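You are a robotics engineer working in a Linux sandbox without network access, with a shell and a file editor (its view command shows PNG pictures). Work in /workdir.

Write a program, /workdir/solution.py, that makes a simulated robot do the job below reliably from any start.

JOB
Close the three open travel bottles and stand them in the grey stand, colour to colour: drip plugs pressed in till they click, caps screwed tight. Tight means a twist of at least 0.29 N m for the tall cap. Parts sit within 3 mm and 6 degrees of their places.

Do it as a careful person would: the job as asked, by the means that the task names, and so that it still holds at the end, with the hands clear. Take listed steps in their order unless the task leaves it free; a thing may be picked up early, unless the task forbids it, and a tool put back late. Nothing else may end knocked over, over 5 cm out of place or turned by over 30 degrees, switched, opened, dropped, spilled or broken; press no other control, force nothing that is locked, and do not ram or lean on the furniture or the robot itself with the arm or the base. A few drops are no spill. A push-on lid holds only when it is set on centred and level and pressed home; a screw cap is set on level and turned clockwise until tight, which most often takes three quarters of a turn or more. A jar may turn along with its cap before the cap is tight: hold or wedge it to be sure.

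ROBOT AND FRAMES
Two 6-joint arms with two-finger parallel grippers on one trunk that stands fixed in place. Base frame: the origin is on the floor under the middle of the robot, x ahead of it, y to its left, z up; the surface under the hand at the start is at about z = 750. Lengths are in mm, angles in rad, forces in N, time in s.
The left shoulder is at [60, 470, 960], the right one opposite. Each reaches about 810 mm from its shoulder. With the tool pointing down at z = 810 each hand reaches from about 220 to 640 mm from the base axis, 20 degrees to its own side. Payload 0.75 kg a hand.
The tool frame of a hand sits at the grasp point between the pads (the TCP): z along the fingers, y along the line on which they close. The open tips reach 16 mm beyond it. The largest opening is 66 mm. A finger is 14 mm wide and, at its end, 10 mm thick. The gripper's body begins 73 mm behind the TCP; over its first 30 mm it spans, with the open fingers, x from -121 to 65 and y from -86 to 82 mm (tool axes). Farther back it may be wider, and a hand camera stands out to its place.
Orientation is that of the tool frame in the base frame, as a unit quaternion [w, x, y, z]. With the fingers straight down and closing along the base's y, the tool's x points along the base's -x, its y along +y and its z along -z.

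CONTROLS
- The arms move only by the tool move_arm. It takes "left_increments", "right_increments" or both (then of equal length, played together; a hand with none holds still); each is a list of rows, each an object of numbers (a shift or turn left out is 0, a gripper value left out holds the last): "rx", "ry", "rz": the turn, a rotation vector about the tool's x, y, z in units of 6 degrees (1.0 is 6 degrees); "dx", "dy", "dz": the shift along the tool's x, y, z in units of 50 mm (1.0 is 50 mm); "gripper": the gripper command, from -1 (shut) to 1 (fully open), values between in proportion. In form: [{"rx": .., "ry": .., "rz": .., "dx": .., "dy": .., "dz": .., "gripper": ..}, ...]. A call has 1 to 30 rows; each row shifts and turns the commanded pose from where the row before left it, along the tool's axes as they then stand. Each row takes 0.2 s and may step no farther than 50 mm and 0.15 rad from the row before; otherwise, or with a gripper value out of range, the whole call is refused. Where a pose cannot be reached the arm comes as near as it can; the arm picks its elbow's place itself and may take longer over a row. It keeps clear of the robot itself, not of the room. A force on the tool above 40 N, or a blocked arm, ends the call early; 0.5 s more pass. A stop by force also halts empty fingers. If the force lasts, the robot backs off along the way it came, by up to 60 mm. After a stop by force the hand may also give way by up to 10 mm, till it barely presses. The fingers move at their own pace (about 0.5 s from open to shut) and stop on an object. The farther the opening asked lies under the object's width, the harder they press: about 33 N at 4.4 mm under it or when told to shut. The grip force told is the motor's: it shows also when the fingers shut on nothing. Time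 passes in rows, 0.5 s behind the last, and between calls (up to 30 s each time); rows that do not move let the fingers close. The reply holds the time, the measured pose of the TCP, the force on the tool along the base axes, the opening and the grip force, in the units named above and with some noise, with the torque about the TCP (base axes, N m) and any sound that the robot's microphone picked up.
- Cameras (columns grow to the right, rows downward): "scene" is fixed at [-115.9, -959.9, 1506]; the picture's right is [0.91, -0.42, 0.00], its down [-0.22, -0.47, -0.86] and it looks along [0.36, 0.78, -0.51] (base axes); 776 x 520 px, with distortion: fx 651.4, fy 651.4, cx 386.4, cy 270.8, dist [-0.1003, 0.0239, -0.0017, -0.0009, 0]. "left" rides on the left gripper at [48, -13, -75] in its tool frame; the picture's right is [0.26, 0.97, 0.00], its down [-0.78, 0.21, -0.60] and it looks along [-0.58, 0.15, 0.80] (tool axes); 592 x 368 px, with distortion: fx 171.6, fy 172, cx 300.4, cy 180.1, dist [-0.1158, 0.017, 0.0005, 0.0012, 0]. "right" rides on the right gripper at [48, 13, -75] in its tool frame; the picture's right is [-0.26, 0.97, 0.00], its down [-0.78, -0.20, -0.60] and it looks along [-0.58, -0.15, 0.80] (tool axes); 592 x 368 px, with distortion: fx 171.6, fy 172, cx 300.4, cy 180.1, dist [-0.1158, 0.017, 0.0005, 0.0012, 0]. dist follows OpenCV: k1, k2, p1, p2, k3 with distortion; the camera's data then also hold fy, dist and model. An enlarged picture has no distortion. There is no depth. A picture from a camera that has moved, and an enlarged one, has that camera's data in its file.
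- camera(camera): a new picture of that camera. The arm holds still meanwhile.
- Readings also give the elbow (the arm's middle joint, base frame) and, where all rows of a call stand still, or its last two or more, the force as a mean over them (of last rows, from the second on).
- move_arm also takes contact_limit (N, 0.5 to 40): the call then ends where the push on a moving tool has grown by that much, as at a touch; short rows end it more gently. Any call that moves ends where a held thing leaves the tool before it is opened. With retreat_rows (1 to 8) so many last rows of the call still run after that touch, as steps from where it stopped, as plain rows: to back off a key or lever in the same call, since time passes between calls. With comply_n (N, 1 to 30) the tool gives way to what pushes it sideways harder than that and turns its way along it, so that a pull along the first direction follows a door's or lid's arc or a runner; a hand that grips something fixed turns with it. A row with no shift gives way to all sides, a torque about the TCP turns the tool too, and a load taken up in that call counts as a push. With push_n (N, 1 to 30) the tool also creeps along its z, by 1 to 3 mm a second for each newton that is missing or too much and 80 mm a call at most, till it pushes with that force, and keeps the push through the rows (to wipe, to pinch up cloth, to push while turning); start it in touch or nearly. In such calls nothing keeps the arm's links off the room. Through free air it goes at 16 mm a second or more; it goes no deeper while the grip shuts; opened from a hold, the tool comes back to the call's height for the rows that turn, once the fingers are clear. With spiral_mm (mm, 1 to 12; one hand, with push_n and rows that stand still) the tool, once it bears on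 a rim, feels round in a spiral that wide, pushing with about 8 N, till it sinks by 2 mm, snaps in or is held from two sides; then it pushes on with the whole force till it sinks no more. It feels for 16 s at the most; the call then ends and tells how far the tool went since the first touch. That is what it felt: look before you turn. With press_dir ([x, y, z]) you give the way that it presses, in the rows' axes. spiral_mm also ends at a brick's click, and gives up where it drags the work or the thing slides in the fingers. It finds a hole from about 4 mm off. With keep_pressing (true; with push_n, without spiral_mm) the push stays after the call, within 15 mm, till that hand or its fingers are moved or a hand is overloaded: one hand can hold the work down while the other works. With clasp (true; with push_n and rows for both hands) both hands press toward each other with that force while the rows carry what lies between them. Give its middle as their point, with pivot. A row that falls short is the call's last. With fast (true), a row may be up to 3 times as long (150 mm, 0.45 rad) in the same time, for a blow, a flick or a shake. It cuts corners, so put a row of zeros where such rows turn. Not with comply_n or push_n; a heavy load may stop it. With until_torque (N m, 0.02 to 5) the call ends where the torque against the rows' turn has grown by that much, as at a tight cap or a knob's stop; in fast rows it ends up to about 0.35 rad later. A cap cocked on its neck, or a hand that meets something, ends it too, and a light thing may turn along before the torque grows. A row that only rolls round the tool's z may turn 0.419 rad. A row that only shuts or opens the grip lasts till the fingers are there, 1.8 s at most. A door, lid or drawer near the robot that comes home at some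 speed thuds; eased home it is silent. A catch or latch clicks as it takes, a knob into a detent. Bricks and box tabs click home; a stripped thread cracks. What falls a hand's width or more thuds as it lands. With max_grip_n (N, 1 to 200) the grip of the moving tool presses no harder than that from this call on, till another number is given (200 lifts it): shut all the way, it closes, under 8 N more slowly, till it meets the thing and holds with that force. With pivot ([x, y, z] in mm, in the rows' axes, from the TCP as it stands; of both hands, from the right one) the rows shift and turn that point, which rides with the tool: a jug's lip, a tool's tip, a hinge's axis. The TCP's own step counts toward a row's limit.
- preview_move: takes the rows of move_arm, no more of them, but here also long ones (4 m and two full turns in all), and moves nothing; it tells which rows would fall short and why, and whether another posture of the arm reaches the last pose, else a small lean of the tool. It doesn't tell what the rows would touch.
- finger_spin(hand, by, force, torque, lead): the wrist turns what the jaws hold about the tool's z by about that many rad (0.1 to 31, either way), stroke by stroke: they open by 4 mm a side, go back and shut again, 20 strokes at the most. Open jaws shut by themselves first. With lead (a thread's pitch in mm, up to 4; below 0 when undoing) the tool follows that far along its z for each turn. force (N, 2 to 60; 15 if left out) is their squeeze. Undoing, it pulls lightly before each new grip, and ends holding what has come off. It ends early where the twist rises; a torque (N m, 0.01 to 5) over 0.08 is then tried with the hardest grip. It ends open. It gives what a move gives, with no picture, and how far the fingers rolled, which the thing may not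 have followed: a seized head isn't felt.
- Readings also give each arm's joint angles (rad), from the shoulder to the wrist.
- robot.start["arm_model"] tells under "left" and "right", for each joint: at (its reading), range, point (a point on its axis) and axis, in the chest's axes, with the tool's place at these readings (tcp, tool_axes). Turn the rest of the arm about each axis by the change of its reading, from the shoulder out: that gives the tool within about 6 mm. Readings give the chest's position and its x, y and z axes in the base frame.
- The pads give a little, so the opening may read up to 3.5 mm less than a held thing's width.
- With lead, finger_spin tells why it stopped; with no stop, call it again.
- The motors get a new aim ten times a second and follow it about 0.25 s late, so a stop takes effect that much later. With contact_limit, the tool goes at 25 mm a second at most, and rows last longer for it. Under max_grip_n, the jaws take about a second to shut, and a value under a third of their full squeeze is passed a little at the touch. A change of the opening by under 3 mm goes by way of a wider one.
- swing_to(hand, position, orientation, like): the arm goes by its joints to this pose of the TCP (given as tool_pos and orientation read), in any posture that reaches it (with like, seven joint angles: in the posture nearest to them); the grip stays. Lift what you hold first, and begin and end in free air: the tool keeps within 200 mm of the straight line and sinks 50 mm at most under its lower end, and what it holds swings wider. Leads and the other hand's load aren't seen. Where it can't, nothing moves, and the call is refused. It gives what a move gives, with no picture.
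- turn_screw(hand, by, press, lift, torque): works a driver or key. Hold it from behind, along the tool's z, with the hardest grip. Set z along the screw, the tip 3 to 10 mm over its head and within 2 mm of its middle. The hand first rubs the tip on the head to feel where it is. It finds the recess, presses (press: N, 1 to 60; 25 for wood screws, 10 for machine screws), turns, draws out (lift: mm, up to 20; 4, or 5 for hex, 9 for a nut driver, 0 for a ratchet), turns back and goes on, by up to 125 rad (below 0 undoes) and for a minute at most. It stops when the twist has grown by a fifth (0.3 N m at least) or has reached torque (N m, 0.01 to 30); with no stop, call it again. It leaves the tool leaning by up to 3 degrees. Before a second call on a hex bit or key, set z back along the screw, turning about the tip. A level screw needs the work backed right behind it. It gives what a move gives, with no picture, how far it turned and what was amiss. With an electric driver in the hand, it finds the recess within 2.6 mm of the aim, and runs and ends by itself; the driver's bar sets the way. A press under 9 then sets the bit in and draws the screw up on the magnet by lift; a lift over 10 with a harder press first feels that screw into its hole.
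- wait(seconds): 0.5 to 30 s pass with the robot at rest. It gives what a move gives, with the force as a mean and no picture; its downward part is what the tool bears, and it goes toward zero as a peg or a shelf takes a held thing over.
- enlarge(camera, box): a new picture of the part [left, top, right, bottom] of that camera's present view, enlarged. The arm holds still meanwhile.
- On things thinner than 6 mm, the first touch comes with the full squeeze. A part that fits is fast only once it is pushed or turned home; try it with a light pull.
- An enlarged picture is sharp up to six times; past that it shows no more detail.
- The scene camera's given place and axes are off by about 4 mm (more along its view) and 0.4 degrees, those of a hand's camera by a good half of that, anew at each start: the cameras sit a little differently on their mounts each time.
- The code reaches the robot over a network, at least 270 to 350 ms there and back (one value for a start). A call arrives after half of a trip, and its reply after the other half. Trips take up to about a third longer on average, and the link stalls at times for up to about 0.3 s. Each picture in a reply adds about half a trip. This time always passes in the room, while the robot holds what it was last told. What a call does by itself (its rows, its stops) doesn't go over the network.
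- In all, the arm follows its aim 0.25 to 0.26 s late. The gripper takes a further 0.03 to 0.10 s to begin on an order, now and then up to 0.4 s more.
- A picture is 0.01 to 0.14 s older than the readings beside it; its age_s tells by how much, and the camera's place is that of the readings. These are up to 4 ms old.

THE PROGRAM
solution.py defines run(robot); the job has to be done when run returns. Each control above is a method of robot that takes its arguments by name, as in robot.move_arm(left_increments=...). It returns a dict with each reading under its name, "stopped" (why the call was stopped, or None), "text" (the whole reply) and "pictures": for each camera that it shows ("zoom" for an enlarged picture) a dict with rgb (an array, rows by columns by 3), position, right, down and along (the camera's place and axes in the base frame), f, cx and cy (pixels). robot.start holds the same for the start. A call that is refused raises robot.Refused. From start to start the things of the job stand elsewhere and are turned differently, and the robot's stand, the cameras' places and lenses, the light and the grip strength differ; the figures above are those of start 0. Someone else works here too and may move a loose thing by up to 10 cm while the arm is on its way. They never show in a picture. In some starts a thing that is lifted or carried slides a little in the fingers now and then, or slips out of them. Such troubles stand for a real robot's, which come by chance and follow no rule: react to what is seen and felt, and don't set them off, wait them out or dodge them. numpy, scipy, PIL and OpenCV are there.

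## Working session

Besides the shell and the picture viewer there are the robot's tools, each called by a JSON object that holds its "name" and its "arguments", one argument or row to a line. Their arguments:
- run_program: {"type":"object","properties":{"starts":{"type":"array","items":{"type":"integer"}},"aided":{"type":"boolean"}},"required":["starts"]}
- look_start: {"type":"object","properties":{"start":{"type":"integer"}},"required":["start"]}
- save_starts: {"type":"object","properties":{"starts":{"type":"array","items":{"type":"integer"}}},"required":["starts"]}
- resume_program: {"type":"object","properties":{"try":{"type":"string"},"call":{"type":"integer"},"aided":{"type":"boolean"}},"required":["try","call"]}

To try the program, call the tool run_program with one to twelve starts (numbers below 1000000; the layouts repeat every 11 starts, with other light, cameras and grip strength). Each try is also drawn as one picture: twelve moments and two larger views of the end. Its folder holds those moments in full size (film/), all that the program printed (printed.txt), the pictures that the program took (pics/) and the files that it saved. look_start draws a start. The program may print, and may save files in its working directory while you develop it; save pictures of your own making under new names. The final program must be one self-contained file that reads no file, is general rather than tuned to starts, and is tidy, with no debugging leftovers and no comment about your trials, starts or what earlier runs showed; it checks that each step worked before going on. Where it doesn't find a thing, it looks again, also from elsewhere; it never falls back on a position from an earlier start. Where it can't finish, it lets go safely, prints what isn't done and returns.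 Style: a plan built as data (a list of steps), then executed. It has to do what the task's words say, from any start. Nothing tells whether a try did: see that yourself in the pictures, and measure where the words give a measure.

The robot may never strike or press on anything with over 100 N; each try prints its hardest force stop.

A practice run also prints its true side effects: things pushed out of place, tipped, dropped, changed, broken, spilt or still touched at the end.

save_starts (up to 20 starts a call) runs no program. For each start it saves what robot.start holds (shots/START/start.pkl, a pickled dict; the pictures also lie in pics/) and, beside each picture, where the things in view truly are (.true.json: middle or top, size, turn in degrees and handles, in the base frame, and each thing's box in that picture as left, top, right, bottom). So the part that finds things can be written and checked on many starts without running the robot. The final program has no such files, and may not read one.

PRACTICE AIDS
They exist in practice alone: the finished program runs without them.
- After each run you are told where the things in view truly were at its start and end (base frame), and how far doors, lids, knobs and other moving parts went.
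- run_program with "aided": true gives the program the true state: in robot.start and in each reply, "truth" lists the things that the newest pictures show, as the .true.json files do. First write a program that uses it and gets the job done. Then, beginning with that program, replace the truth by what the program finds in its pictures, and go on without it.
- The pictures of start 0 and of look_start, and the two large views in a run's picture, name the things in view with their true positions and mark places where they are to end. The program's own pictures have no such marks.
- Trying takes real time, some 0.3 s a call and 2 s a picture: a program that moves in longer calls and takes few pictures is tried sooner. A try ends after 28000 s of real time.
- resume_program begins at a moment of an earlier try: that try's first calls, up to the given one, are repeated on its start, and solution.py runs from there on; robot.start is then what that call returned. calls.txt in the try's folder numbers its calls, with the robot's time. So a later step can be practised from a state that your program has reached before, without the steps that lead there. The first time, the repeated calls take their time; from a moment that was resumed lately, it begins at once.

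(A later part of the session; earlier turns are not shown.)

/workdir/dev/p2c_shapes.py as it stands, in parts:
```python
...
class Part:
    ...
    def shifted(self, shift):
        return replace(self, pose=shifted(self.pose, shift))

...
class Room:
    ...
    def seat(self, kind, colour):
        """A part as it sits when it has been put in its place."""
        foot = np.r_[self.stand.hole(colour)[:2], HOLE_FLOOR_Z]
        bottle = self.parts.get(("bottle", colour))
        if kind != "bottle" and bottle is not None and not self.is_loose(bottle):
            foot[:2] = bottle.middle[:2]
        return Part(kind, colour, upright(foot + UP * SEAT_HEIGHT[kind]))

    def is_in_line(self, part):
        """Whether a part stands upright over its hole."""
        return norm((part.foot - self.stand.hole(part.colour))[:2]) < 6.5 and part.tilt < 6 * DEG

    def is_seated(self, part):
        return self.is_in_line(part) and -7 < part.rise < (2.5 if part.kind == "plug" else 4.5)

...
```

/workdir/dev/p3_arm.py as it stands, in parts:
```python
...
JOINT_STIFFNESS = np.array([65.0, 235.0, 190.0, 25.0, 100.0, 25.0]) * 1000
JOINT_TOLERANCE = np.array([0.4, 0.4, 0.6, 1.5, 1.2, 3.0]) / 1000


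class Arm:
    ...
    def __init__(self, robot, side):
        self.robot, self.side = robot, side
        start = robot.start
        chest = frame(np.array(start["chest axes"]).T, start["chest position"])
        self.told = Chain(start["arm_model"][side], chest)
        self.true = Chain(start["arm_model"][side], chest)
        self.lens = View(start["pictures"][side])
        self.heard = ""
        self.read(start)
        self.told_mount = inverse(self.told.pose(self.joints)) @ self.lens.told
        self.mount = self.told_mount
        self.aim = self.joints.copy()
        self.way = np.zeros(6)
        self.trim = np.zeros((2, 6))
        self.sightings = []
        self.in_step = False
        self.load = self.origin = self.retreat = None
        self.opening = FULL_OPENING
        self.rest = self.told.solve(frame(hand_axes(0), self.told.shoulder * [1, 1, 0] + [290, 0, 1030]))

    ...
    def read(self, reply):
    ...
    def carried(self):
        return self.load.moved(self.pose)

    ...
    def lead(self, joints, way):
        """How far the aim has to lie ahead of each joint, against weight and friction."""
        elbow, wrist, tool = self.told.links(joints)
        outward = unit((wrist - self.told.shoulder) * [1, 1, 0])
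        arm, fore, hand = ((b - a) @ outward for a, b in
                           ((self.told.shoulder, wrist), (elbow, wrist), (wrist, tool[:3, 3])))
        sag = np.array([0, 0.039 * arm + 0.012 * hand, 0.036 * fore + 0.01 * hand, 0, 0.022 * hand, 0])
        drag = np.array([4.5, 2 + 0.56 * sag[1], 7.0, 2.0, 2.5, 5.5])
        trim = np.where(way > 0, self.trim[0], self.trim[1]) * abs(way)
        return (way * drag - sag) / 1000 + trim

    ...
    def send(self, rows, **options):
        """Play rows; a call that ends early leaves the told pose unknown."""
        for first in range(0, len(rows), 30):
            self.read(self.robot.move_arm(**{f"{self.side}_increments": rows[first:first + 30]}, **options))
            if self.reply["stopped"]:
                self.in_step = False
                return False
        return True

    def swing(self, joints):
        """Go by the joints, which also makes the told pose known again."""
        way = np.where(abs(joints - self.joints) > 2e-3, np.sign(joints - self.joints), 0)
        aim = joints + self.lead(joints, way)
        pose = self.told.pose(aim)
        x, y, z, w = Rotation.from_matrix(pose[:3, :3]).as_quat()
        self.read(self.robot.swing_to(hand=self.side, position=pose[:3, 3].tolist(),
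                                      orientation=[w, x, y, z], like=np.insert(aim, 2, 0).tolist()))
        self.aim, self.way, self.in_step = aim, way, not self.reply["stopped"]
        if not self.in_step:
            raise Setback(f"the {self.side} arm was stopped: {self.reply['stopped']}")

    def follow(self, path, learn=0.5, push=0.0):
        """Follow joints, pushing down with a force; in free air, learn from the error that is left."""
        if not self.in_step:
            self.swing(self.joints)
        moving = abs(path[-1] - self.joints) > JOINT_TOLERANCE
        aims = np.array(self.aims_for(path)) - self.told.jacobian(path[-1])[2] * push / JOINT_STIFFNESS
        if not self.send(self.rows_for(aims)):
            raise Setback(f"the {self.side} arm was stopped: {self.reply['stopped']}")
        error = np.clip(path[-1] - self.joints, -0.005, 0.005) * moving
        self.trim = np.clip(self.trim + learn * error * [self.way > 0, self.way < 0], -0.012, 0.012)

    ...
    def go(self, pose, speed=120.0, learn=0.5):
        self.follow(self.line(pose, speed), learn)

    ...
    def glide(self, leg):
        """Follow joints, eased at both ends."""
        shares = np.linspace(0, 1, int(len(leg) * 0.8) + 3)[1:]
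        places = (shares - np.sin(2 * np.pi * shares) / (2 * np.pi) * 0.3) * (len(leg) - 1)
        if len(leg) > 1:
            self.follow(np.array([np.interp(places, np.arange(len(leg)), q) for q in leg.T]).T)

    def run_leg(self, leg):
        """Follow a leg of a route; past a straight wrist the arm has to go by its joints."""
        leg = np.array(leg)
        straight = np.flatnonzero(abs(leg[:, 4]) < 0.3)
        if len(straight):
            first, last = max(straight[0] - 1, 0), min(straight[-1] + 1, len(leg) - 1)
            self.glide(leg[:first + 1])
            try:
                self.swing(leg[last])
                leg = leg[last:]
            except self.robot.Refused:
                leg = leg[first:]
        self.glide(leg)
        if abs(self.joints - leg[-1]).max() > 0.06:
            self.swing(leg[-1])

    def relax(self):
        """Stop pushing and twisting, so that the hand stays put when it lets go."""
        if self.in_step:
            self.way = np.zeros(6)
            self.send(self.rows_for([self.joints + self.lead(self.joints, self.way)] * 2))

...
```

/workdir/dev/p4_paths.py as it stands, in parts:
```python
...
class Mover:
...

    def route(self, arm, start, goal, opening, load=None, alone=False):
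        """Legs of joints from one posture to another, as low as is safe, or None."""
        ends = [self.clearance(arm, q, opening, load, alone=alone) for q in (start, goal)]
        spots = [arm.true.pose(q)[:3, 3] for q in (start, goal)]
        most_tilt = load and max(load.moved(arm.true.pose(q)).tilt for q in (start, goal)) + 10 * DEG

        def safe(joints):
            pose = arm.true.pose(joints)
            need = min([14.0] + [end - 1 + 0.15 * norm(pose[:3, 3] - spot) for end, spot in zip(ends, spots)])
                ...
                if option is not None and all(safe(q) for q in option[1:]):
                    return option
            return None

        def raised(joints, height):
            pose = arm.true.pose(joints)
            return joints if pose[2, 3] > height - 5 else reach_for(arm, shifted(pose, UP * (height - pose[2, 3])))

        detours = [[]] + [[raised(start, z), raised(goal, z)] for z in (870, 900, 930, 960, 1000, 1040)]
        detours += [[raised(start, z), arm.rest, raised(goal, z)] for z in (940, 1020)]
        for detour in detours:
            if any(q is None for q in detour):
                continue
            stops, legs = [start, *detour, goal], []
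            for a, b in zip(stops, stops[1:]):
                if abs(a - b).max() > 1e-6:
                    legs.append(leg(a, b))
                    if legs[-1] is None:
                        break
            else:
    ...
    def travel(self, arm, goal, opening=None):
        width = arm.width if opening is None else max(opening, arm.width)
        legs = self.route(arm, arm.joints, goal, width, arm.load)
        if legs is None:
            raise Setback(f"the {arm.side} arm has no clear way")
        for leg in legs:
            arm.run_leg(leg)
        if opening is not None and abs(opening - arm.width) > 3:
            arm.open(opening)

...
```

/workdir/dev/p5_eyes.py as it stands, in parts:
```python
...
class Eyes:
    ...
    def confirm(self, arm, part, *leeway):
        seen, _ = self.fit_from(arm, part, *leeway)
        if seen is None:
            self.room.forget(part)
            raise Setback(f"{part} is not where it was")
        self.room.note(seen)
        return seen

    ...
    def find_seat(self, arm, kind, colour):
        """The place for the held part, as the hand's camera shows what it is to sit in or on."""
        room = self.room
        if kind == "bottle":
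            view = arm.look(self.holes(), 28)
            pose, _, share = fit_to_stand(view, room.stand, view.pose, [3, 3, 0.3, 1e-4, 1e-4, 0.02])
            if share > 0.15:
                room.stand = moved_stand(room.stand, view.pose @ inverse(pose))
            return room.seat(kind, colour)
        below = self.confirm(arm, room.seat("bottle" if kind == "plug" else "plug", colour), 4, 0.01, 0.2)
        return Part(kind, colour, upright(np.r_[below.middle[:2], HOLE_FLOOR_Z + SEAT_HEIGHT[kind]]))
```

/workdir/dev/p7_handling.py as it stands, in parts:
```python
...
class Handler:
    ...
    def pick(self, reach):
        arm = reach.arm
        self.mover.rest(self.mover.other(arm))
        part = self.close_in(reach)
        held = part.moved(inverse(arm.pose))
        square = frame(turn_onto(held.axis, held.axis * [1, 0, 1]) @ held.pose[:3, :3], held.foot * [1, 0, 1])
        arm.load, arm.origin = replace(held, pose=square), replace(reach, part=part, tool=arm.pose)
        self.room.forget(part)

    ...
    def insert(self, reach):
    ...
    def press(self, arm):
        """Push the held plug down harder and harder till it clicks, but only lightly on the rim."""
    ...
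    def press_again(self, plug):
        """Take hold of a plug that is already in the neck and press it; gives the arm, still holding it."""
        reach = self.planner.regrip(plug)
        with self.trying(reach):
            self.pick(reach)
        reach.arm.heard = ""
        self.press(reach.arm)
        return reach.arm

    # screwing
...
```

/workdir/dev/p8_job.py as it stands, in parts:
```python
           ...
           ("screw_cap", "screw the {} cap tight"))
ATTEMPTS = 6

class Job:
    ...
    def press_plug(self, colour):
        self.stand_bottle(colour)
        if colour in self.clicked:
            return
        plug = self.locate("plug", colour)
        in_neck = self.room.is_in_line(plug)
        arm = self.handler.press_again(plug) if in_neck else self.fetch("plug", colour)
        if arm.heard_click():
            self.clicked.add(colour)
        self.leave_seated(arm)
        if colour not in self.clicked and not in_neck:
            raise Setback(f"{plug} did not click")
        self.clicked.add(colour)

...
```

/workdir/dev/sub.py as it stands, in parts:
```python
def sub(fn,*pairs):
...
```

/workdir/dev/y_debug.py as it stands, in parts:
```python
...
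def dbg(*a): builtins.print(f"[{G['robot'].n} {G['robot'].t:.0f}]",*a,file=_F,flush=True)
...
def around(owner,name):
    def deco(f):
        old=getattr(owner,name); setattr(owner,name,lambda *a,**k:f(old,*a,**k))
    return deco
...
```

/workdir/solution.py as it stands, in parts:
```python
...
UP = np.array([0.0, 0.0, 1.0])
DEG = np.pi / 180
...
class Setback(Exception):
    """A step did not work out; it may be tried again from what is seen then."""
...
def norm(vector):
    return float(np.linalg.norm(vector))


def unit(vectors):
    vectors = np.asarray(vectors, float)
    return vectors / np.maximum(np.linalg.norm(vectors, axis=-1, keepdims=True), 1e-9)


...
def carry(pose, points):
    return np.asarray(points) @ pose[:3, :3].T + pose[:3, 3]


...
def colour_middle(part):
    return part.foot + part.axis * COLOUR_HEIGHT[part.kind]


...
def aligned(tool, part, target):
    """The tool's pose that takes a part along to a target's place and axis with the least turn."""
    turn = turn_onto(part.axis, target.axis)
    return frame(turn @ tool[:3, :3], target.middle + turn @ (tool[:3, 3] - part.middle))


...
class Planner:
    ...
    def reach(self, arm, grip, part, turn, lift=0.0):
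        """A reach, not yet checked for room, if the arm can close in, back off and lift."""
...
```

```bash
cd /workdir/dev && cat sub.py && cat > g1.py <<'E'
from sub import sub
sub('p3_arm.py',
("""        self.in_step = False
        self.load =""","""        self.in_step, self.rows_played = False, 0
        self.load ="""),
("""        trim = np.where(way > 0, self.trim[0], self.trim[1]) * abs(way)
""","""        trim = self.trim.mean(0) + way * (self.trim[0] - self.trim[1]) / 2
"""),
("""        for first in range(0, len(rows), 30):
""","""        self.rows_played += len(rows)
        for first in range(0, len(rows), 30):
"""),
(("    def swing(self, joints):","    def follow("),'''    def swing(self, joints):
        """Go by the joints, which makes the told pose known again. The robot refuses this close to things."""
        way = np.where(abs(joints - self.joints) > 2e-3, np.sign(joints - self.joints), 0)
        aim = joints + self.lead(joints, way)
        pose = self.told.pose(aim)
        x, y, z, w = Rotation.from_matrix(pose[:3, :3]).as_quat()
        try:
            self.read(self.robot.swing_to(hand=self.side, position=pose[:3, 3].tolist(),
                                          orientation=[w, x, y, z], like=np.insert(aim, 2, 0).tolist()))
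        except self.robot.Refused:
            return False
        self.aim, self.way, self.in_step, self.rows_played = aim, way, not self.reply["stopped"], 0
        if not self.in_step:
            raise Setback(f"the {self.side} arm was stopped: {self.reply['stopped']}")
        return True

'''),
("""        if not self.in_step:
            self.swing(self.joints)
        moving""","""        if not self.in_step and not self.swing(self.joints):
            self.way, self.in_step, self.rows_played = np.zeros(6), True, ROWS_TILL_DRIFT
            self.aim = self.joints + self.lead(self.joints, self.way)
        moving"""),
(("    def run_leg(self, leg):","    def relax("),'''    def run_leg(self, leg):
        """Follow a leg of a route and tell whether that worked; only a swing gets past a straight wrist."""
        leg = np.array(leg)
        straight = np.flatnonzero(abs(leg[:, 4]) < 0.3)
        if len(straight):
            first, last = max(straight[0] - 1, 0), min(straight[-1] + 1, len(leg) - 1)
            self.glide(leg[:first + 1])
            swung = self.swing(leg[last])
            if not swung and leg[first:, 4].min() < 0.1 and leg[first:, 4].max() > -0.1:
                return False
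            leg = leg[last if swung else first:]
        self.glide(leg)
        if abs(self.joints - leg[-1]).max() > 0.06 or self.rows_played > ROWS_TILL_DRIFT:
            self.swing(leg[-1])
        return abs(self.joints - leg[-1]).max() < 0.2

'''),
("JOINT_TOLERANCE = np.array([0.4, 0.4, 0.6, 1.5, 1.2, 3.0]) / 1000\n","JOINT_TOLERANCE = np.array([0.4, 0.4, 0.6, 1.5, 1.2, 3.0]) / 1000\nROWS_TILL_DRIFT = 200\n"),
)
sub('p4_paths.py',
("def route(self, arm, start, goal, opening, load=None, alone=False):","def route(self, arm, start, goal, opening, load=None, alone=False, lowest=0):"),
("""        detours = [[]] + [[raised(start, z), raised(goal, z)] for z in (870, 900, 930, 960, 1000, 1040)]
        detours += [[raised(start, z), arm.rest, raised(goal, z)] for z in (940, 1020)]
        for detour in detours:
""","""        heights = [(z, []) for z in (0, 870, 900, 930, 960, 1000, 1040)] + [(940, [arm.rest]), (1020, [arm.rest])]
        for detour in ([raised(start, z), *via, raised(goal, z)] for z, via in heights if z >= lowest):
"""),
("""        legs = self.route(arm, arm.joints, goal, width, arm.load)
        if legs is None:
            raise Setback(f"the {arm.side} arm has no clear way")
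        for leg in legs:
            arm.run_leg(leg)
""","""        for lowest in (0, 950, 1010):
            legs = self.route(arm, arm.joints, goal, width, arm.load, lowest=lowest)
            if legs is not None and all(arm.run_leg(leg) for leg in legs):
                break
        else:
            raise Setback(f"the {arm.side} arm has no clear way")
"""))
sub('p5_eyes.py',
("""        below = self.confirm(arm, room.seat("bottle" if kind == "plug" else "plug", colour), 4, 0.01, 0.2)
""","""        below = room.seat("bottle" if kind == "plug" else "plug", colour)
        from_above = unit(carry(arm.pose, arm.mount[:3, 3]) - colour_middle(below))[2] > 0.65
        below = self.confirm(arm, below, 4, 0.01, 0.2 if from_above else 3)
"""))
sub('p2c_shapes.py',
("""    def is_seated(self, part):""","""    def is_in_neck(self, plug):
        offset = norm((plug.foot - self.seat(*plug.key).foot)[:2])
        return offset < 9 and plug.tilt < 25 * DEG and -7 < plug.rise < 12

    def is_seated(self, part):"""))
sub('p7_handling.py',
("""        reach.arm.heard = ""
        self.press(reach.arm)
        return reach.arm
""","""        arm = reach.arm
        arm.heard = ""
        if arm.carried.tilt > 3 * DEG:
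            arm.go(aligned(arm.pose, arm.carried, self.room.seat(*plug.key).shifted(UP * arm.carried.rise)), 20, 0)
        self.press(arm)
        return arm
"""))
sub('p8_job.py',("ATTEMPTS = 6","ATTEMPTS = 10"),("self.room.is_in_line(plug)","self.room.is_in_neck(plug)"))
E
python3 g1.py && cat >> y_debug.py <<'E'
@around(Arm,'swing')
def _(old,self,joints):
    n=self.rows_played; d=abs(joints-self.joints).max(); r=old(self,joints)
    dbg('     swing',self.side[0],'ok' if r else 'REFUSED',n,f'd {d:.2f}',self.pose[:3,3],self.load or ''); return r
E
./build.sh y_debug.py && python3 -m py_compile ../solution.py && python3 d1.py "[0,3]" 2>&1 | tail -8
```

```text
def sub(fn,*pairs):
    s=open(fn).read()
    for a,b in pairs:
        if isinstance(a,tuple):
            i=s.index(a[0]); j=s.index(a[1],i) if a[1] else len(s); s=s[:i]+b+s[j:]
        else:
            assert a in s,(fn,a); s=s.replace(a,b)
    open(fn,'w').write(s)
2486 ../solution.py
0 green b: l g15 lean15 c0.0+0.0 2s | p: r g15 lean15 c0.0+0.6 4s | c: r g0 lean0 c0.0+0.0 2s | SCREW l g74 lean74 c0.0+0.3 hd-60 q5 -0.74 w20 sw90  3s
0 pink b: l g15 lean15 c0.0+0.0 2s | p: l g15 lean15 c0.0+0.6 4s | c*: r g60f lean30 c0.7+0.3 1s | SCREW l g74 lean74 c0.0+0.6 hd-60 q5 -0.89 w10 sw60  1s
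0 blue b: l g45 lean45 c0.2+0.4 2s | p: r g15 lean10 c0.0+0.6 3s | c: l g0 lean0 c0.0+0.0 2s | SCREW l g74 lean74 c0.3+0.2 hd-90 q5 -1.06 w20 sw75  1s
3 green b: l g30 lean30 c0.0+0.4 1s | p: r g15f lean15 c0.0+0.6 2s | c: r g15 lean15 c0.0+0.0 1s | SCREW l g74 lean74 c0.3+0.6 hd-30 q5 -0.75 w20 sw90  1s
3 pink b: l g30 lean30 c0.1+0.0 1s | p*: r g105f lean12 c0.4+0.2 STOP t117 5s | p*: r g72f lean45 c0.0+0.8 2s | c: r g15 lean15 c0.3+0.0 1s | SCREW l g74 lean74 c0.3+0.6 hd-60 q5 -0.69 w10 sw60  1s
3 blue b: l g30 lean30 c0.0+0.0 1s | p*: l g81 lean36 c0.3+0.4 2s | c: l g15 lean8 c0.1+0.0 1s | SCREW l g74 lean74 c0.3+0.2 hd-90 q5 -0.96 w20 sw75  1s
```

{"name": "run_program", "arguments": {
  "starts": [13,14,15,17,18,19,20,21],
  "aided": true
}}

```text
start 13: the program ran to its end; ended at 1173 s after 739 calls; force stops 0; side effects: none; picture: runs/014_start13/film.png
truly, at the start (base frame, mm): blue-banded bottle middle [423.0, 88.0, 802.0], turned 103.0 degrees; pink-banded bottle middle [513.0, 137.0, 802.0], turned -147.0 degrees; green-banded bottle middle [585.0, -68.0, 796.0], turned 155.0 degrees; drip plug middle [638.0, -265.0, 761.0], turned -88.0 degrees; tall cap middle [459.0, -116.0, 772.0], turned -99.0 degrees; drip plug middle [498.0, -182.0, 767.0], turned 104.0 degrees; tall cap middle [586.0, 31.0, 766.0], turned 61.0 degrees; drip plug middle [412.0, -359.0, 761.0], turned -115.0 degrees; tall cap middle [295.0, -86.0, 770.0], turned -10.0 degrees; bottle stand middle [398.0, -61.0, 769.0], turned -90.0 degrees; bottle board middle [433.0, -71.0, 758.0], turned -90.0 degrees; washed cap middle [361.0, -535.0, 767.0], turned -90.0 degrees; short peg middle [468.0, -550.0, 780.0], turned -90.0 degrees
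truly, at the end (base frame, mm): blue-banded bottle middle [401.0, -5.0, 808.0], turned 86.0 degrees; pink-banded bottle middle [400.0, -65.0, 808.0], turned -166.0 degrees; green-banded bottle middle [401.0, -125.0, 808.0], turned 127.0 degrees; tall cap middle [401.0, -5.0, 856.0], turned 78.0 degrees; tall cap middle [400.0, -65.0, 856.0], turned -64.0 degrees; tall cap middle [401.0, -125.0, 856.0], turned -71.0 degrees; bottle brush middle [428.0, -595.0, 812.0], turned -90.0 degrees; washed cap middle [361.0, -535.0, 767.0], turned -90.0 degrees; lens box middle [358.0, 435.0, 759.0], turned -86.0 degrees; washed cap middle [361.0, -595.0, 767.0], turned -90.0 degrees; short peg middle [468.0, -550.0, 780.0], turned -90.0 degrees; wipes box middle [463.0, 430.0, 758.0], turned -95.0 degrees; long peg middle [543.0, -535.0, 795.0], turned -90.0 degrees; washed cap middle [361.0, -655.0, 767.0], turned -90.0 degrees; peg board middle [453.0, -595.0, 764.0], turned -90.0 degrees; short peg middle [468.0, -640.0, 780.0], turned -90.0 degrees
All three bottles are closed and stand in their holes.

start 14: the program ran to its end; ended at 2029 s after 1195 calls; force stops 0; side effects: none; picture: runs/014_start14/film.png
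truly, at the start (base frame, mm): blue-banded bottle middle [598.0, 108.0, 796.0], turned 38.0 degrees; pink-banded bottle middle [451.0, 97.0, 802.0], turned -117.0 degrees; green-banded bottle middle [520.0, 33.0, 802.0], turned 36.0 degrees; drip plug middle [467.0, -188.0, 767.0], turned -25.0 degrees; tall cap middle [297.0, -17.0, 770.0], turned -76.0 degrees; drip plug middle [278.0, -130.0, 759.0], turned -119.0 degrees; tall cap middle [583.0, -206.0, 766.0], turned 97.0 degrees; drip plug middle [332.0, -307.0, 759.0], turned -172.0 degrees; tall cap middle [513.0, -30.0, 772.0], turned -148.0 degrees; bottle stand middle [398.0, -61.0, 769.0], turned -90.0 degrees; bottle board middle [433.0, -71.0, 758.0], turned -90.0 degrees; lens box middle [358.0, 435.0, 759.0], turned -86.0 degrees; wipes box middle [463.0, 430.0, 758.0], turned -95.0 degrees
truly, at the end (base frame, mm): blue-banded bottle middle [400.0, -4.0, 808.0], turned 3.0 degrees; pink-banded bottle middle [400.0, -64.0, 808.0], turned -116.0 degrees; green-banded bottle middle [399.0, -124.0, 808.0], turned 6.0 degrees; tall cap middle [400.0, -4.0, 856.0], turned -163.0 degrees; drip plug middle [272.0, -150.0, 759.0], turned -48.0 degrees; tall cap middle [583.0, -206.0, 766.0], turned 97.0 degrees; drip plug middle [345.0, 101.0, 765.0], turned -159.0 degrees; tall cap middle [514.0, -31.0, 772.0], turned -148.0 degrees; bottle brush middle [428.0, -595.0, 812.0], turned -90.0 degrees; washed cap middle [361.0, -535.0, 767.0], turned -90.0 degrees; washed cap middle [361.0, -595.0, 767.0], turned -90.0 degrees; short peg middle [468.0, -550.0, 780.0], turned -90.0 degrees; long peg middle [543.0, -535.0, 795.0], turned -90.0 degrees; washed cap middle [361.0, -655.0, 767.0], turned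 -90.0 degrees; peg board middle [453.0, -595.0, 764.0], turned -90.0 degrees; short peg middle [468.0, -640.0, 780.0], turned -90.0 degrees
e trying to press the green drip plug in till it clicks: the green plug does not get to its place
Setback while trying to press the green drip plug in till it clicks: the green plug does not get to its place
Setback while trying to press the green drip plug in till it clicks: the green plug does not get to its place
Setback while trying to press the green drip plug in till it clicks: the green plug does not get to its place
Setback while trying to press the green drip plug in till it clicks: the green plug does not get to its place
Setback while trying to press the green drip plug in till it clicks: the green plug does not get to its place
Setback while trying to press the pink drip plug in till it clicks: the right arm was stopped: stopped (right hand): the arm was blocked (hand on the robot's body); the commanded pose is now the measured one
Setback while trying to press the pink drip plug in till it clicks: the fingers did not close on the pink plug
Setback while trying to press the pink drip plug in till it clicks: the left arm was stopped: stopped (left hand): the arm was blocked (hand on the robot's body); the commanded pose is now the measured one
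Setback while trying to press the pink drip plug in till it clicks: the fingers did not close on the pink plug
Setback while trying to press the pink drip plug in till it clicks: the fingers did not close on the pink plug
Setback while trying to press the pink drip plug in till it clicks: the right arm was stopped: stopped (right hand): the arm was blocked (hand on the robot's body); the commanded pose is now the measured one
Setback while trying to press the pink drip plug in till it clicks: the right arm was stopped: stopped (right hand): the arm was blocked (hand on the robot's body); the commanded pose is now the measured one
Setback while trying to press the pink drip plug in till it clicks: the left arm was stopped: stopped (left hand): the arm was blocked (hand on the robot's body); the commanded pose is now the measured one
Setback while trying to press the pink drip plug in till it clicks: the fingers did not close on the pink plug
Setback while trying to press the pink drip plug in till it clicks: the fingers did not close on the pink plug
Not done: press the green drip plug in till it clicks
Not done: set the green cap on its bottle
Not done: screw the green cap tight
Not done: press the pink drip plug in till it clicks
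Not done: set the pink cap on its bottle
Not done: screw the pink cap tight

start 15: the program ran to its end; ended at 1490 s after 849 calls; force stops 0; side effects: none; picture: runs/014_start15/film.png
truly, at the start (base frame, mm): blue-banded bottle middle [439.0, 163.0, 796.0], turned -116.0 degrees; pink-banded bottle middle [644.0, -90.0, 796.0], turned 123.0 degrees; green-banded bottle middle [596.0, 128.0, 796.0], turned -35.0 degrees; drip plug middle [526.0, -396.0, 761.0], turned -110.0 degrees; tall cap middle [362.0, 115.0, 766.0], turned -76.0 degrees; drip plug middle [625.0, 8.0, 761.0], turned 39.0 degrees; tall cap middle [325.0, -109.0, 764.0], turned -80.0 degrees; drip plug middle [559.0, -194.0, 767.0], turned 75.0 degrees; tall cap middle [326.0, 14.0, 764.0], turned 82.0 degrees; lens box middle [408.0, 385.0, 759.0], turned -86.0 degrees; wipes box middle [513.0, 380.0, 758.0], turned -95.0 degrees; bottle stand middle [448.0, -111.0, 769.0], turned -90.0 degrees; bottle board middle [483.0, -121.0, 758.0], turned -90.0 degrees
truly, at the end (base frame, mm): blue-banded bottle middle [450.0, -54.0, 808.0], turned -163.0 degrees; pink-banded bottle middle [450.0, -113.0, 808.0], turned 62.0 degrees; green-banded bottle middle [451.0, -173.0, 808.0], turned -6.0 degrees; tall cap middle [450.0, -54.0, 856.0], turned -167.0 degrees; tall cap middle [450.0, -113.0, 856.0], turned -33.0 degrees; tall cap middle [451.0, -173.0, 860.0], turned 141.0 degrees; lens box middle [408.0, 385.0, 759.0], turned -86.0 degrees; washed cap middle [411.0, -585.0, 767.0], turned -90.0 degrees; washed cap middle [411.0, -645.0, 767.0], turned -90.0 degrees; wipes box middle [513.0, 380.0, 758.0], turned -95.0 degrees; short peg middle [518.0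, -600.0, 780.0], turned -90.0 degrees; washed cap middle [411.0, -705.0, 767.0], turned -90.0 degrees; long peg middle [593.0, -585.0, 795.0], turned -90.0 degrees; peg board middle [503.0, -645.0, 764.0], turned -90.0 degrees; long peg middle [593.0, -645.0, 795.0], turned -90.0 degrees
Setback while trying to screw the green cap tight: the two hands find no room together at the green bottle
Setback while trying to screw the green cap tight: the two hands find no room together at the green bottle
Setback while trying to screw the green cap tight: the two hands find no room together at the green bottle
Setback while trying to screw the green cap tight: the two hands find no room together at the green bottle
Setback while trying to screw the green cap tight: the two hands find no room together at the green bottle
Setback while trying to screw the green cap tight: the two hands find no room together at the green bottle
Setback while trying to screw the green cap tight: the two hands find no room together at the green bottle
Setback while trying to screw the green cap tight: the two hands find no room together at the green bottle
Setback while trying to screw the green cap tight: the two hands find no room together at the green bottle
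Setback while trying to screw the green cap tight: the two hands find no room together at the green bottle
Setback while trying to set the pink cap on its bottle: the right arm was stopped: stopped (right hand): the arm was blocked (hand on the robot's body); the commanded pose is now the measured one
Setback while trying to set the pink cap on its bottle: the right arm was stopped: stopped (right hand): the arm was blocked (hand on the robot's body); the commanded pose is now the measured one
Not done: screw the green cap tight

start 17: the program ran to its end; ended at 1636 s after 1038 calls; force stops 0; side effects: none; picture: runs/014_start17/film.png
truly, at the start (base frame, mm): blue-banded bottle middle [626.0, 81.0, 796.0], turned 8.0 degrees; pink-banded bottle middle [524.0, 276.0, 802.0], turned -111.0 degrees; green-banded bottle middle [460.0, 298.0, 802.0], turned 115.0 degrees; drip plug middle [284.0, 259.0, 761.0], turned 180.0 degrees; tall cap middle [486.0, -132.0, 766.0], turned 108.0 degrees; drip plug middle [568.0, -9.0, 764.0], turned -61.0 degrees; tall cap middle [290.0, 81.0, 766.0], turned -6.0 degrees; drip plug middle [550.0, 123.0, 767.0], turned 137.0 degrees; tall cap middle [539.0, -149.0, 766.0], turned -18.0 degrees; bottle stand middle [398.0, 139.0, 769.0], turned -90.0 degrees; bottle board middle [433.0, 129.0, 758.0], turned -90.0 degrees; washed cap middle [361.0, -335.0, 767.0], turned -90.0 degrees; bottle brush middle [428.0, -395.0, 812.0], turned -90.0 degrees; short peg middle [468.0, -350.0, 780.0], turned -90.0 degrees; long peg middle [543.0, -335.0, 795.0], turned -90.0 degrees; washed cap middle [361.0, -395.0, 767.0], turned -90.0 degrees
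truly, at the end (base frame, mm): blue-banded bottle middle [401.0, 201.0, 808.0], turned 95.0 degrees; pink-banded bottle middle [401.0, 142.0, 808.0], turned -170.0 degrees; green-banded bottle middle [401.0, 82.0, 808.0], turned 64.0 degrees; tall cap middle [401.0, 201.0, 860.0], turned -177.0 degrees; tall cap middle [401.0, 142.0, 856.0], turned -79.0 degrees; tall cap middle [401.0, 82.0, 856.0], turned -61.0 degrees; bottle brush middle [428.0, -395.0, 812.0], turned -90.0 degrees; washed cap middle [361.0, -455.0, 767.0], turned -90.0 degrees; washed cap middle [361.0, -395.0, 767.0], turned -90.0 degrees; short peg middle [468.0, -440.0, 780.0], turned -90.0 degrees; washed cap middle [361.0, -335.0, 767.0], turned -90.0 degrees; short peg middle [468.0, -350.0, 780.0], turned -90.0 degrees; peg board middle [453.0, -395.0, 764.0], turned -90.0 degrees; long peg middle [543.0, -455.0, 795.0], turned -90.0 degrees; lens box middle [358.0, 635.0, 759.0], turned -86.0 degrees; long peg middle [543.0, -395.0, 795.0], turned -90.0 degrees
Setback while trying to stand the blue bottle in its hole: the blue bottle keeps catching on the rim
Setback while trying to set the blue cap on its bottle: the right arm has no clear way
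Setback while trying to set the blue cap on its bottle: the right arm has no clear way
Setback while trying to set the blue cap on its bottle: the right arm has no clear way
Setback while trying to set the blue cap on its bottle: the right arm has no clear way
Setback while trying to screw the blue cap tight: the two hands find no room together at the blue bottle
Setback while trying to screw the blue cap tight: the two hands find no room together at the blue bottle
Setback while trying to screw the blue cap tight: the two hands find no room together at the blue bottle
Setback while trying to screw the blue cap tight: the two hands find no room together at the blue bottle
Setback while trying to screw the blue cap tight: the two hands find no room together at the blue bottle
Setback while trying to screw the blue cap tight: the two hands find no room together at the blue bottle
Setback while trying to screw the blue cap tight: the two hands find no room together at the blue bottle
Setback while trying to screw the blue cap tight: the two hands find no room together at the blue bottle
Setback while trying to screw the blue cap tight: the two hands find no room together at the blue bottle
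Setback while trying to screw the blue cap tight: the two hands find no room together at the blue bottle
Not done: screw the blue cap tight

start 18: the program ran to its end; ended at 1357 s after 838 calls; force stops 0; side effects: none; picture: runs/014_start18/film.png
truly, at the start (base frame, mm): blue-banded bottle middle [463.0, -363.0, 796.0], turned 142.0 degrees; pink-banded bottle middle [646.0, 8.0, 796.0], turned -3.0 degrees; green-banded bottle middle [365.0, 83.0, 802.0], turned 87.0 degrees; drip plug middle [332.0, 14.0, 759.0], turned -156.0 degrees; tall cap middle [589.0, -220.0, 772.0], turned 177.0 degrees; drip plug middle [619.0, 93.0, 764.0], turned 50.0 degrees; tall cap middle [425.0, -302.0, 766.0], turned 98.0 degrees; drip plug middle [507.0, -18.0, 767.0], turned -176.0 degrees; tall cap middle [633.0, -85.0, 766.0], turned 8.0 degrees; lens box middle [408.0, 435.0, 759.0], turned -86.0 degrees; wipes box middle [513.0, 430.0, 758.0], turned -95.0 degrees; washed cap middle [411.0, -535.0, 767.0], turned -90.0 degrees; bottle brush middle [478.0, -595.0, 812.0], turned -90.0 degrees; short peg middle [518.0, -550.0, 780.0], turned -90.0 degrees; bottle stand middle [448.0, -61.0, 769.0], turned -90.0 degrees; bottle board middle [483.0, -71.0, 758.0], turned -90.0 degrees
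truly, at the end (base frame, mm): blue-banded bottle middle [448.0, -4.0, 808.0], turned 30.0 degrees; pink-banded bottle middle [450.0, -63.0, 808.0], turned -44.0 degrees; green-banded bottle middle [450.0, -123.0, 808.0], turned 102.0 degrees; tall cap middle [448.0, -4.0, 856.0], turned 109.0 degrees; tall cap middle [450.0, -63.0, 856.0], turned 103.0 degrees; tall cap middle [450.0, -123.0, 856.0], turned -69.0 degrees; bottle brush middle [478.0, -595.0, 812.0], turned -90.0 degrees; washed cap middle [411.0, -535.0, 767.0], turned -90.0 degrees; lens box middle [408.0, 435.0, 759.0], turned -86.0 degrees; washed cap middle [411.0, -595.0, 767.0], turned -90.0 degrees; short peg middle [518.0, -550.0, 780.0], turned -90.0 degrees; wipes box middle [513.0, 430.0, 758.0], turned -95.0 degrees; washed cap middle [411.0, -655.0, 767.0], turned -90.0 degrees; peg board middle [503.0, -595.0, 764.0], turned -90.0 degrees; long peg middle [593.0, -535.0, 795.0], turned -90.0 degrees; short peg middle [518.0, -640.0, 780.0], turned -90.0 degrees
Setback while trying to press the blue drip plug in till it clicks: the left arm was stopped: stopped (left hand): the arm was blocked (hand on the robot's body); the commanded pose is now the measured one
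Setback while trying to press the blue drip plug in till it clicks: the fingers did not close on the blue plug
Setback while trying to press the blue drip plug in till it clicks: the fingers did not close on the blue plug
Setback while trying to press the blue drip plug in till it clicks: the fingers did not close on the blue plug
All three bottles are closed and stand in their holes.

start 19: the program ran to its end; ended at 1155 s after 706 calls; force stops 0; side effects: none; picture: runs/014_start19/film.png
truly, at the start (base frame, mm): blue-banded bottle middle [496.0, 173.0, 802.0], turned -158.0 degrees; pink-banded bottle middle [587.0, -118.0, 796.0], turned 1.0 degrees; green-banded bottle middle [331.0, 263.0, 796.0], turned 8.0 degrees; drip plug middle [312.0, -137.0, 767.0], turned 0.0 degrees; tall cap middle [324.0, -4.0, 772.0], turned -61.0 degrees; drip plug middle [517.0, -296.0, 761.0], turned 75.0 degrees; tall cap middle [536.0, 61.0, 772.0], turned 56.0 degrees; drip plug middle [519.0, -75.0, 767.0], turned 125.0 degrees; tall cap middle [314.0, -184.0, 772.0], turned -105.0 degrees; bottle stand middle [398.0, -11.0, 769.0], turned -90.0 degrees; bottle board middle [433.0, -21.0, 758.0], turned -90.0 degrees; bottle leaflet middle [754.0, -125.0, 883.0], turned -81.0 degrees; lens box middle [358.0, 485.0, 759.0], turned -86.0 degrees; wipes box middle [463.0, 480.0, 758.0], turned -95.0 degrees; washed cap middle [361.0, -485.0, 767.0], turned -90.0 degrees; long peg middle [543.0, -485.0, 795.0], turned -90.0 degrees
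truly, at the end (base frame, mm): blue-banded bottle middle [400.0, 47.0, 808.0], turned 167.0 degrees; pink-banded bottle middle [401.0, -13.0, 808.0], turned -61.0 degrees; green-banded bottle middle [401.0, -72.0, 808.0], turned 138.0 degrees; tall cap middle [400.0, 47.0, 856.0], turned 173.0 degrees; tall cap middle [401.0, -13.0, 856.0], turned -51.0 degrees; tall cap middle [401.0, -72.0, 856.0], turned 169.0 degrees; bottle brush middle [428.0, -545.0, 812.0], turned -90.0 degrees; washed cap middle [361.0, -485.0, 767.0], turned -90.0 degrees; washed cap middle [361.0, -545.0, 767.0], turned -90.0 degrees; lens box middle [358.0, 485.0, 759.0], turned -86.0 degrees; short peg middle [468.0, -500.0, 780.0], turned -90.0 degrees; washed cap middle [361.0, -605.0, 767.0], turned -90.0 degrees; wipes box middle [463.0, 480.0, 758.0], turned -95.0 degrees; short peg middle [468.0, -590.0, 780.0], turned -90.0 degrees; peg board middle [453.0, -545.0, 764.0], turned -90.0 degrees; long peg middle [543.0, -485.0, 795.0], turned -90.0 degrees
All three bottles are closed and stand in their holes.

start 20: the program ran to its end; ended at 1292 s after 799 calls; force stops 0; side effects: none; picture: runs/014_start20/film.png
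truly, at the start (base frame, mm): blue-banded bottle middle [577.0, 123.0, 796.0], turned -132.0 degrees; pink-banded bottle middle [361.0, 311.0, 796.0], turned -84.0 degrees; green-banded bottle middle [544.0, 270.0, 796.0], turned 147.0 degrees; drip plug middle [518.0, 66.0, 767.0], turned -14.0 degrees; tall cap middle [468.0, 82.0, 772.0], turned 12.0 degrees; drip plug middle [344.0, -207.0, 759.0], turned 9.0 degrees; tall cap middle [618.0, -183.0, 766.0], turned 50.0 degrees; drip plug middle [604.0, -1.0, 761.0], turned -81.0 degrees; tall cap middle [479.0, -269.0, 766.0], turned 164.0 degrees; bottle stand middle [398.0, 39.0, 769.0], turned -90.0 degrees; bottle board middle [433.0, 29.0, 758.0], turned -90.0 degrees; washed cap middle [361.0, -435.0, 767.0], turned -90.0 degrees; bottle brush middle [428.0, -495.0, 812.0], turned -90.0 degrees; short peg middle [468.0, -450.0, 780.0], turned -90.0 degrees; bottle leaflet middle [809.0, 60.0, 883.0], turned -85.0 degrees; long peg middle [543.0, -435.0, 795.0], turned -90.0 degrees
truly, at the end (base frame, mm): blue-banded bottle middle [401.0, 102.0, 808.0], turned -163.0 degrees; pink-banded bottle middle [400.0, 42.0, 808.0], turned -165.0 degrees; green-banded bottle middle [401.0, -17.0, 808.0], turned 77.0 degrees; tall cap middle [401.0, 102.0, 856.0], turned -137.0 degrees; tall cap middle [400.0, 42.0, 856.0], turned -13.0 degrees; tall cap middle [401.0, -17.0, 856.0], turned 112.0 degrees; bottle brush middle [428.0, -495.0, 812.0], turned -90.0 degrees; washed cap middle [361.0, -435.0, 767.0], turned -90.0 degrees; washed cap middle [361.0, -495.0, 767.0], turned -90.0 degrees; washed cap middle [361.0, -555.0, 767.0], turned -90.0 degrees; lens box middle [358.0, 535.0, 759.0], turned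 -86.0 degrees; short peg middle [468.0, -450.0, 780.0], turned -90.0 degrees; short peg middle [468.0, -540.0, 780.0], turned -90.0 degrees; peg board middle [453.0, -495.0, 764.0], turned -90.0 degrees; wipes box middle [463.0, 530.0, 758.0], turned -95.0 degrees; long peg middle [543.0, -435.0, 795.0], turned -90.0 degrees
Setback while trying to stand the pink bottle in its hole: the left arm was stopped: stopped in row 6 (left hand): the held thing left the tool; the commanded pose is now the measured one
All three bottles are closed and stand in their holes.

start 21: the program ran to its end; ended at 2419 s after 1468 calls; force stops 0; side effects: ts plug blue on the floor; picture: runs/014_start21/film.png
truly, at the start (base frame, mm): blue-banded bottle middle [593.0, -108.0, 796.0], turned -132.0 degrees; pink-banded bottle middle [535.0, 229.0, 802.0], turned 144.0 degrees; green-banded bottle middle [540.0, 77.0, 802.0], turned 129.0 degrees; drip plug middle [414.0, -110.0, 759.0], turned -34.0 degrees; tall cap middle [463.0, 21.0, 772.0], turned 98.0 degrees; drip plug middle [518.0, 175.0, 767.0], turned 97.0 degrees; tall cap middle [465.0, 94.0, 772.0], turned 67.0 degrees; drip plug middle [498.0, -103.0, 759.0], turned -17.0 degrees; tall cap middle [316.0, 29.0, 772.0], turned -57.0 degrees; bottle stand middle [398.0, 139.0, 769.0], turned -90.0 degrees; bottle board middle [433.0, 129.0, 758.0], turned -90.0 degrees; washed cap middle [361.0, -335.0, 767.0], turned -90.0 degrees; washed cap middle [361.0, -395.0, 767.0], turned -90.0 degrees; short peg middle [468.0, -350.0, 780.0], turned -90.0 degrees; long peg middle [543.0, -335.0, 795.0], turned -90.0 degrees
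truly, at the end (base frame, mm): blue-banded bottle middle [400.0, 199.0, 808.0], turned -42.0 degrees; pink-banded bottle middle [399.0, 139.0, 808.0], turned 105.0 degrees; green-banded bottle middle [400.0, 79.0, 808.0], turned -141.0 degrees; drip plug middle [153.0, 540.0, 9.0], turned 165.0 degrees; tall cap middle [463.0, 21.0, 772.0], turned 98.0 degrees; tall cap middle [399.0, 139.0, 856.0], turned -42.0 degrees; drip plug middle [309.0, -122.0, 759.0], turned 101.0 degrees; tall cap middle [316.0, 29.0, 772.0], turned -57.0 degrees; bottle brush middle [428.0, -395.0, 812.0], turned -90.0 degrees; washed cap middle [361.0, -455.0, 767.0], turned -90.0 degrees; washed cap middle [361.0, -395.0, 767.0], turned -90.0 degrees; short peg middle [468.0, -440.0, 780.0], turned -90.0 degrees; washed cap middle [361.0, -335.0, 767.0], turned -90.0 degrees; short peg middle [468.0, -350.0, 780.0], turned -90.0 degrees; peg board middle [453.0, -395.0, 764.0], turned -90.0 degrees; long peg middle [543.0, -455.0, 795.0], turned -90.0 degrees
while trying to press the blue drip plug in till it clicks: the fingers did not close on the blue plug
Setback while trying to press the blue drip plug in till it clicks: the fingers did not close on the blue plug
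Setback while trying to press the blue drip plug in till it clicks: the right arm has no clear way
Setback while trying to press the blue drip plug in till it clicks: the fingers did not close on the blue plug
Setback while trying to press the blue drip plug in till it clicks: the fingers did not close on the blue plug
Setback while trying to press the blue drip plug in till it clicks: the blue plug is not where it was
Setback while trying to press the blue drip plug in till it clicks: the right arm cannot reach [ 515. -105.  782.]
Setback while freeing the hands: the right arm cannot reach [ 515. -101.  806.]
Setback while trying to press the blue drip plug in till it clicks: the fingers did not close on the blue plug
Setback while trying to press the blue drip plug in till it clicks: the blue plug is not in sight
Setback while trying to press the blue drip plug in till it clicks: the blue plug is not in sight
Setback while trying to press the green drip plug in till it clicks: the green plug does not get to its place
Setback while trying to press the green drip plug in till it clicks: the green plug does not get to its place
Setback while trying to press the green drip plug in till it clicks: the green plug does not get to its place
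Setback while trying to press the green drip plug in till it clicks: the green plug does not get to its place
Setback while trying to press the green drip plug in till it clicks: the green plug does not get to its place
Setback while trying to press the green drip plug in till it clicks: the green plug does not get to its place
Setback while trying to press the green drip plug in till it clicks: the green plug does not get to its place
Setback while trying to press the green drip plug in till it clicks: the green plug does not get to its place
Setback while trying to press the green drip plug in till it clicks: the green plug does not get to its place
Setback while trying to press the green drip plug in till it clicks: the green plug does not get to its place
Not done: press the blue drip plug in till it clicks
Not done: set the blue cap on its bottle
Not done: screw the blue cap tight
Not done: press the green drip plug in till it clicks
Not done: set the green cap on its bottle
Not done: screw the green cap tight
```

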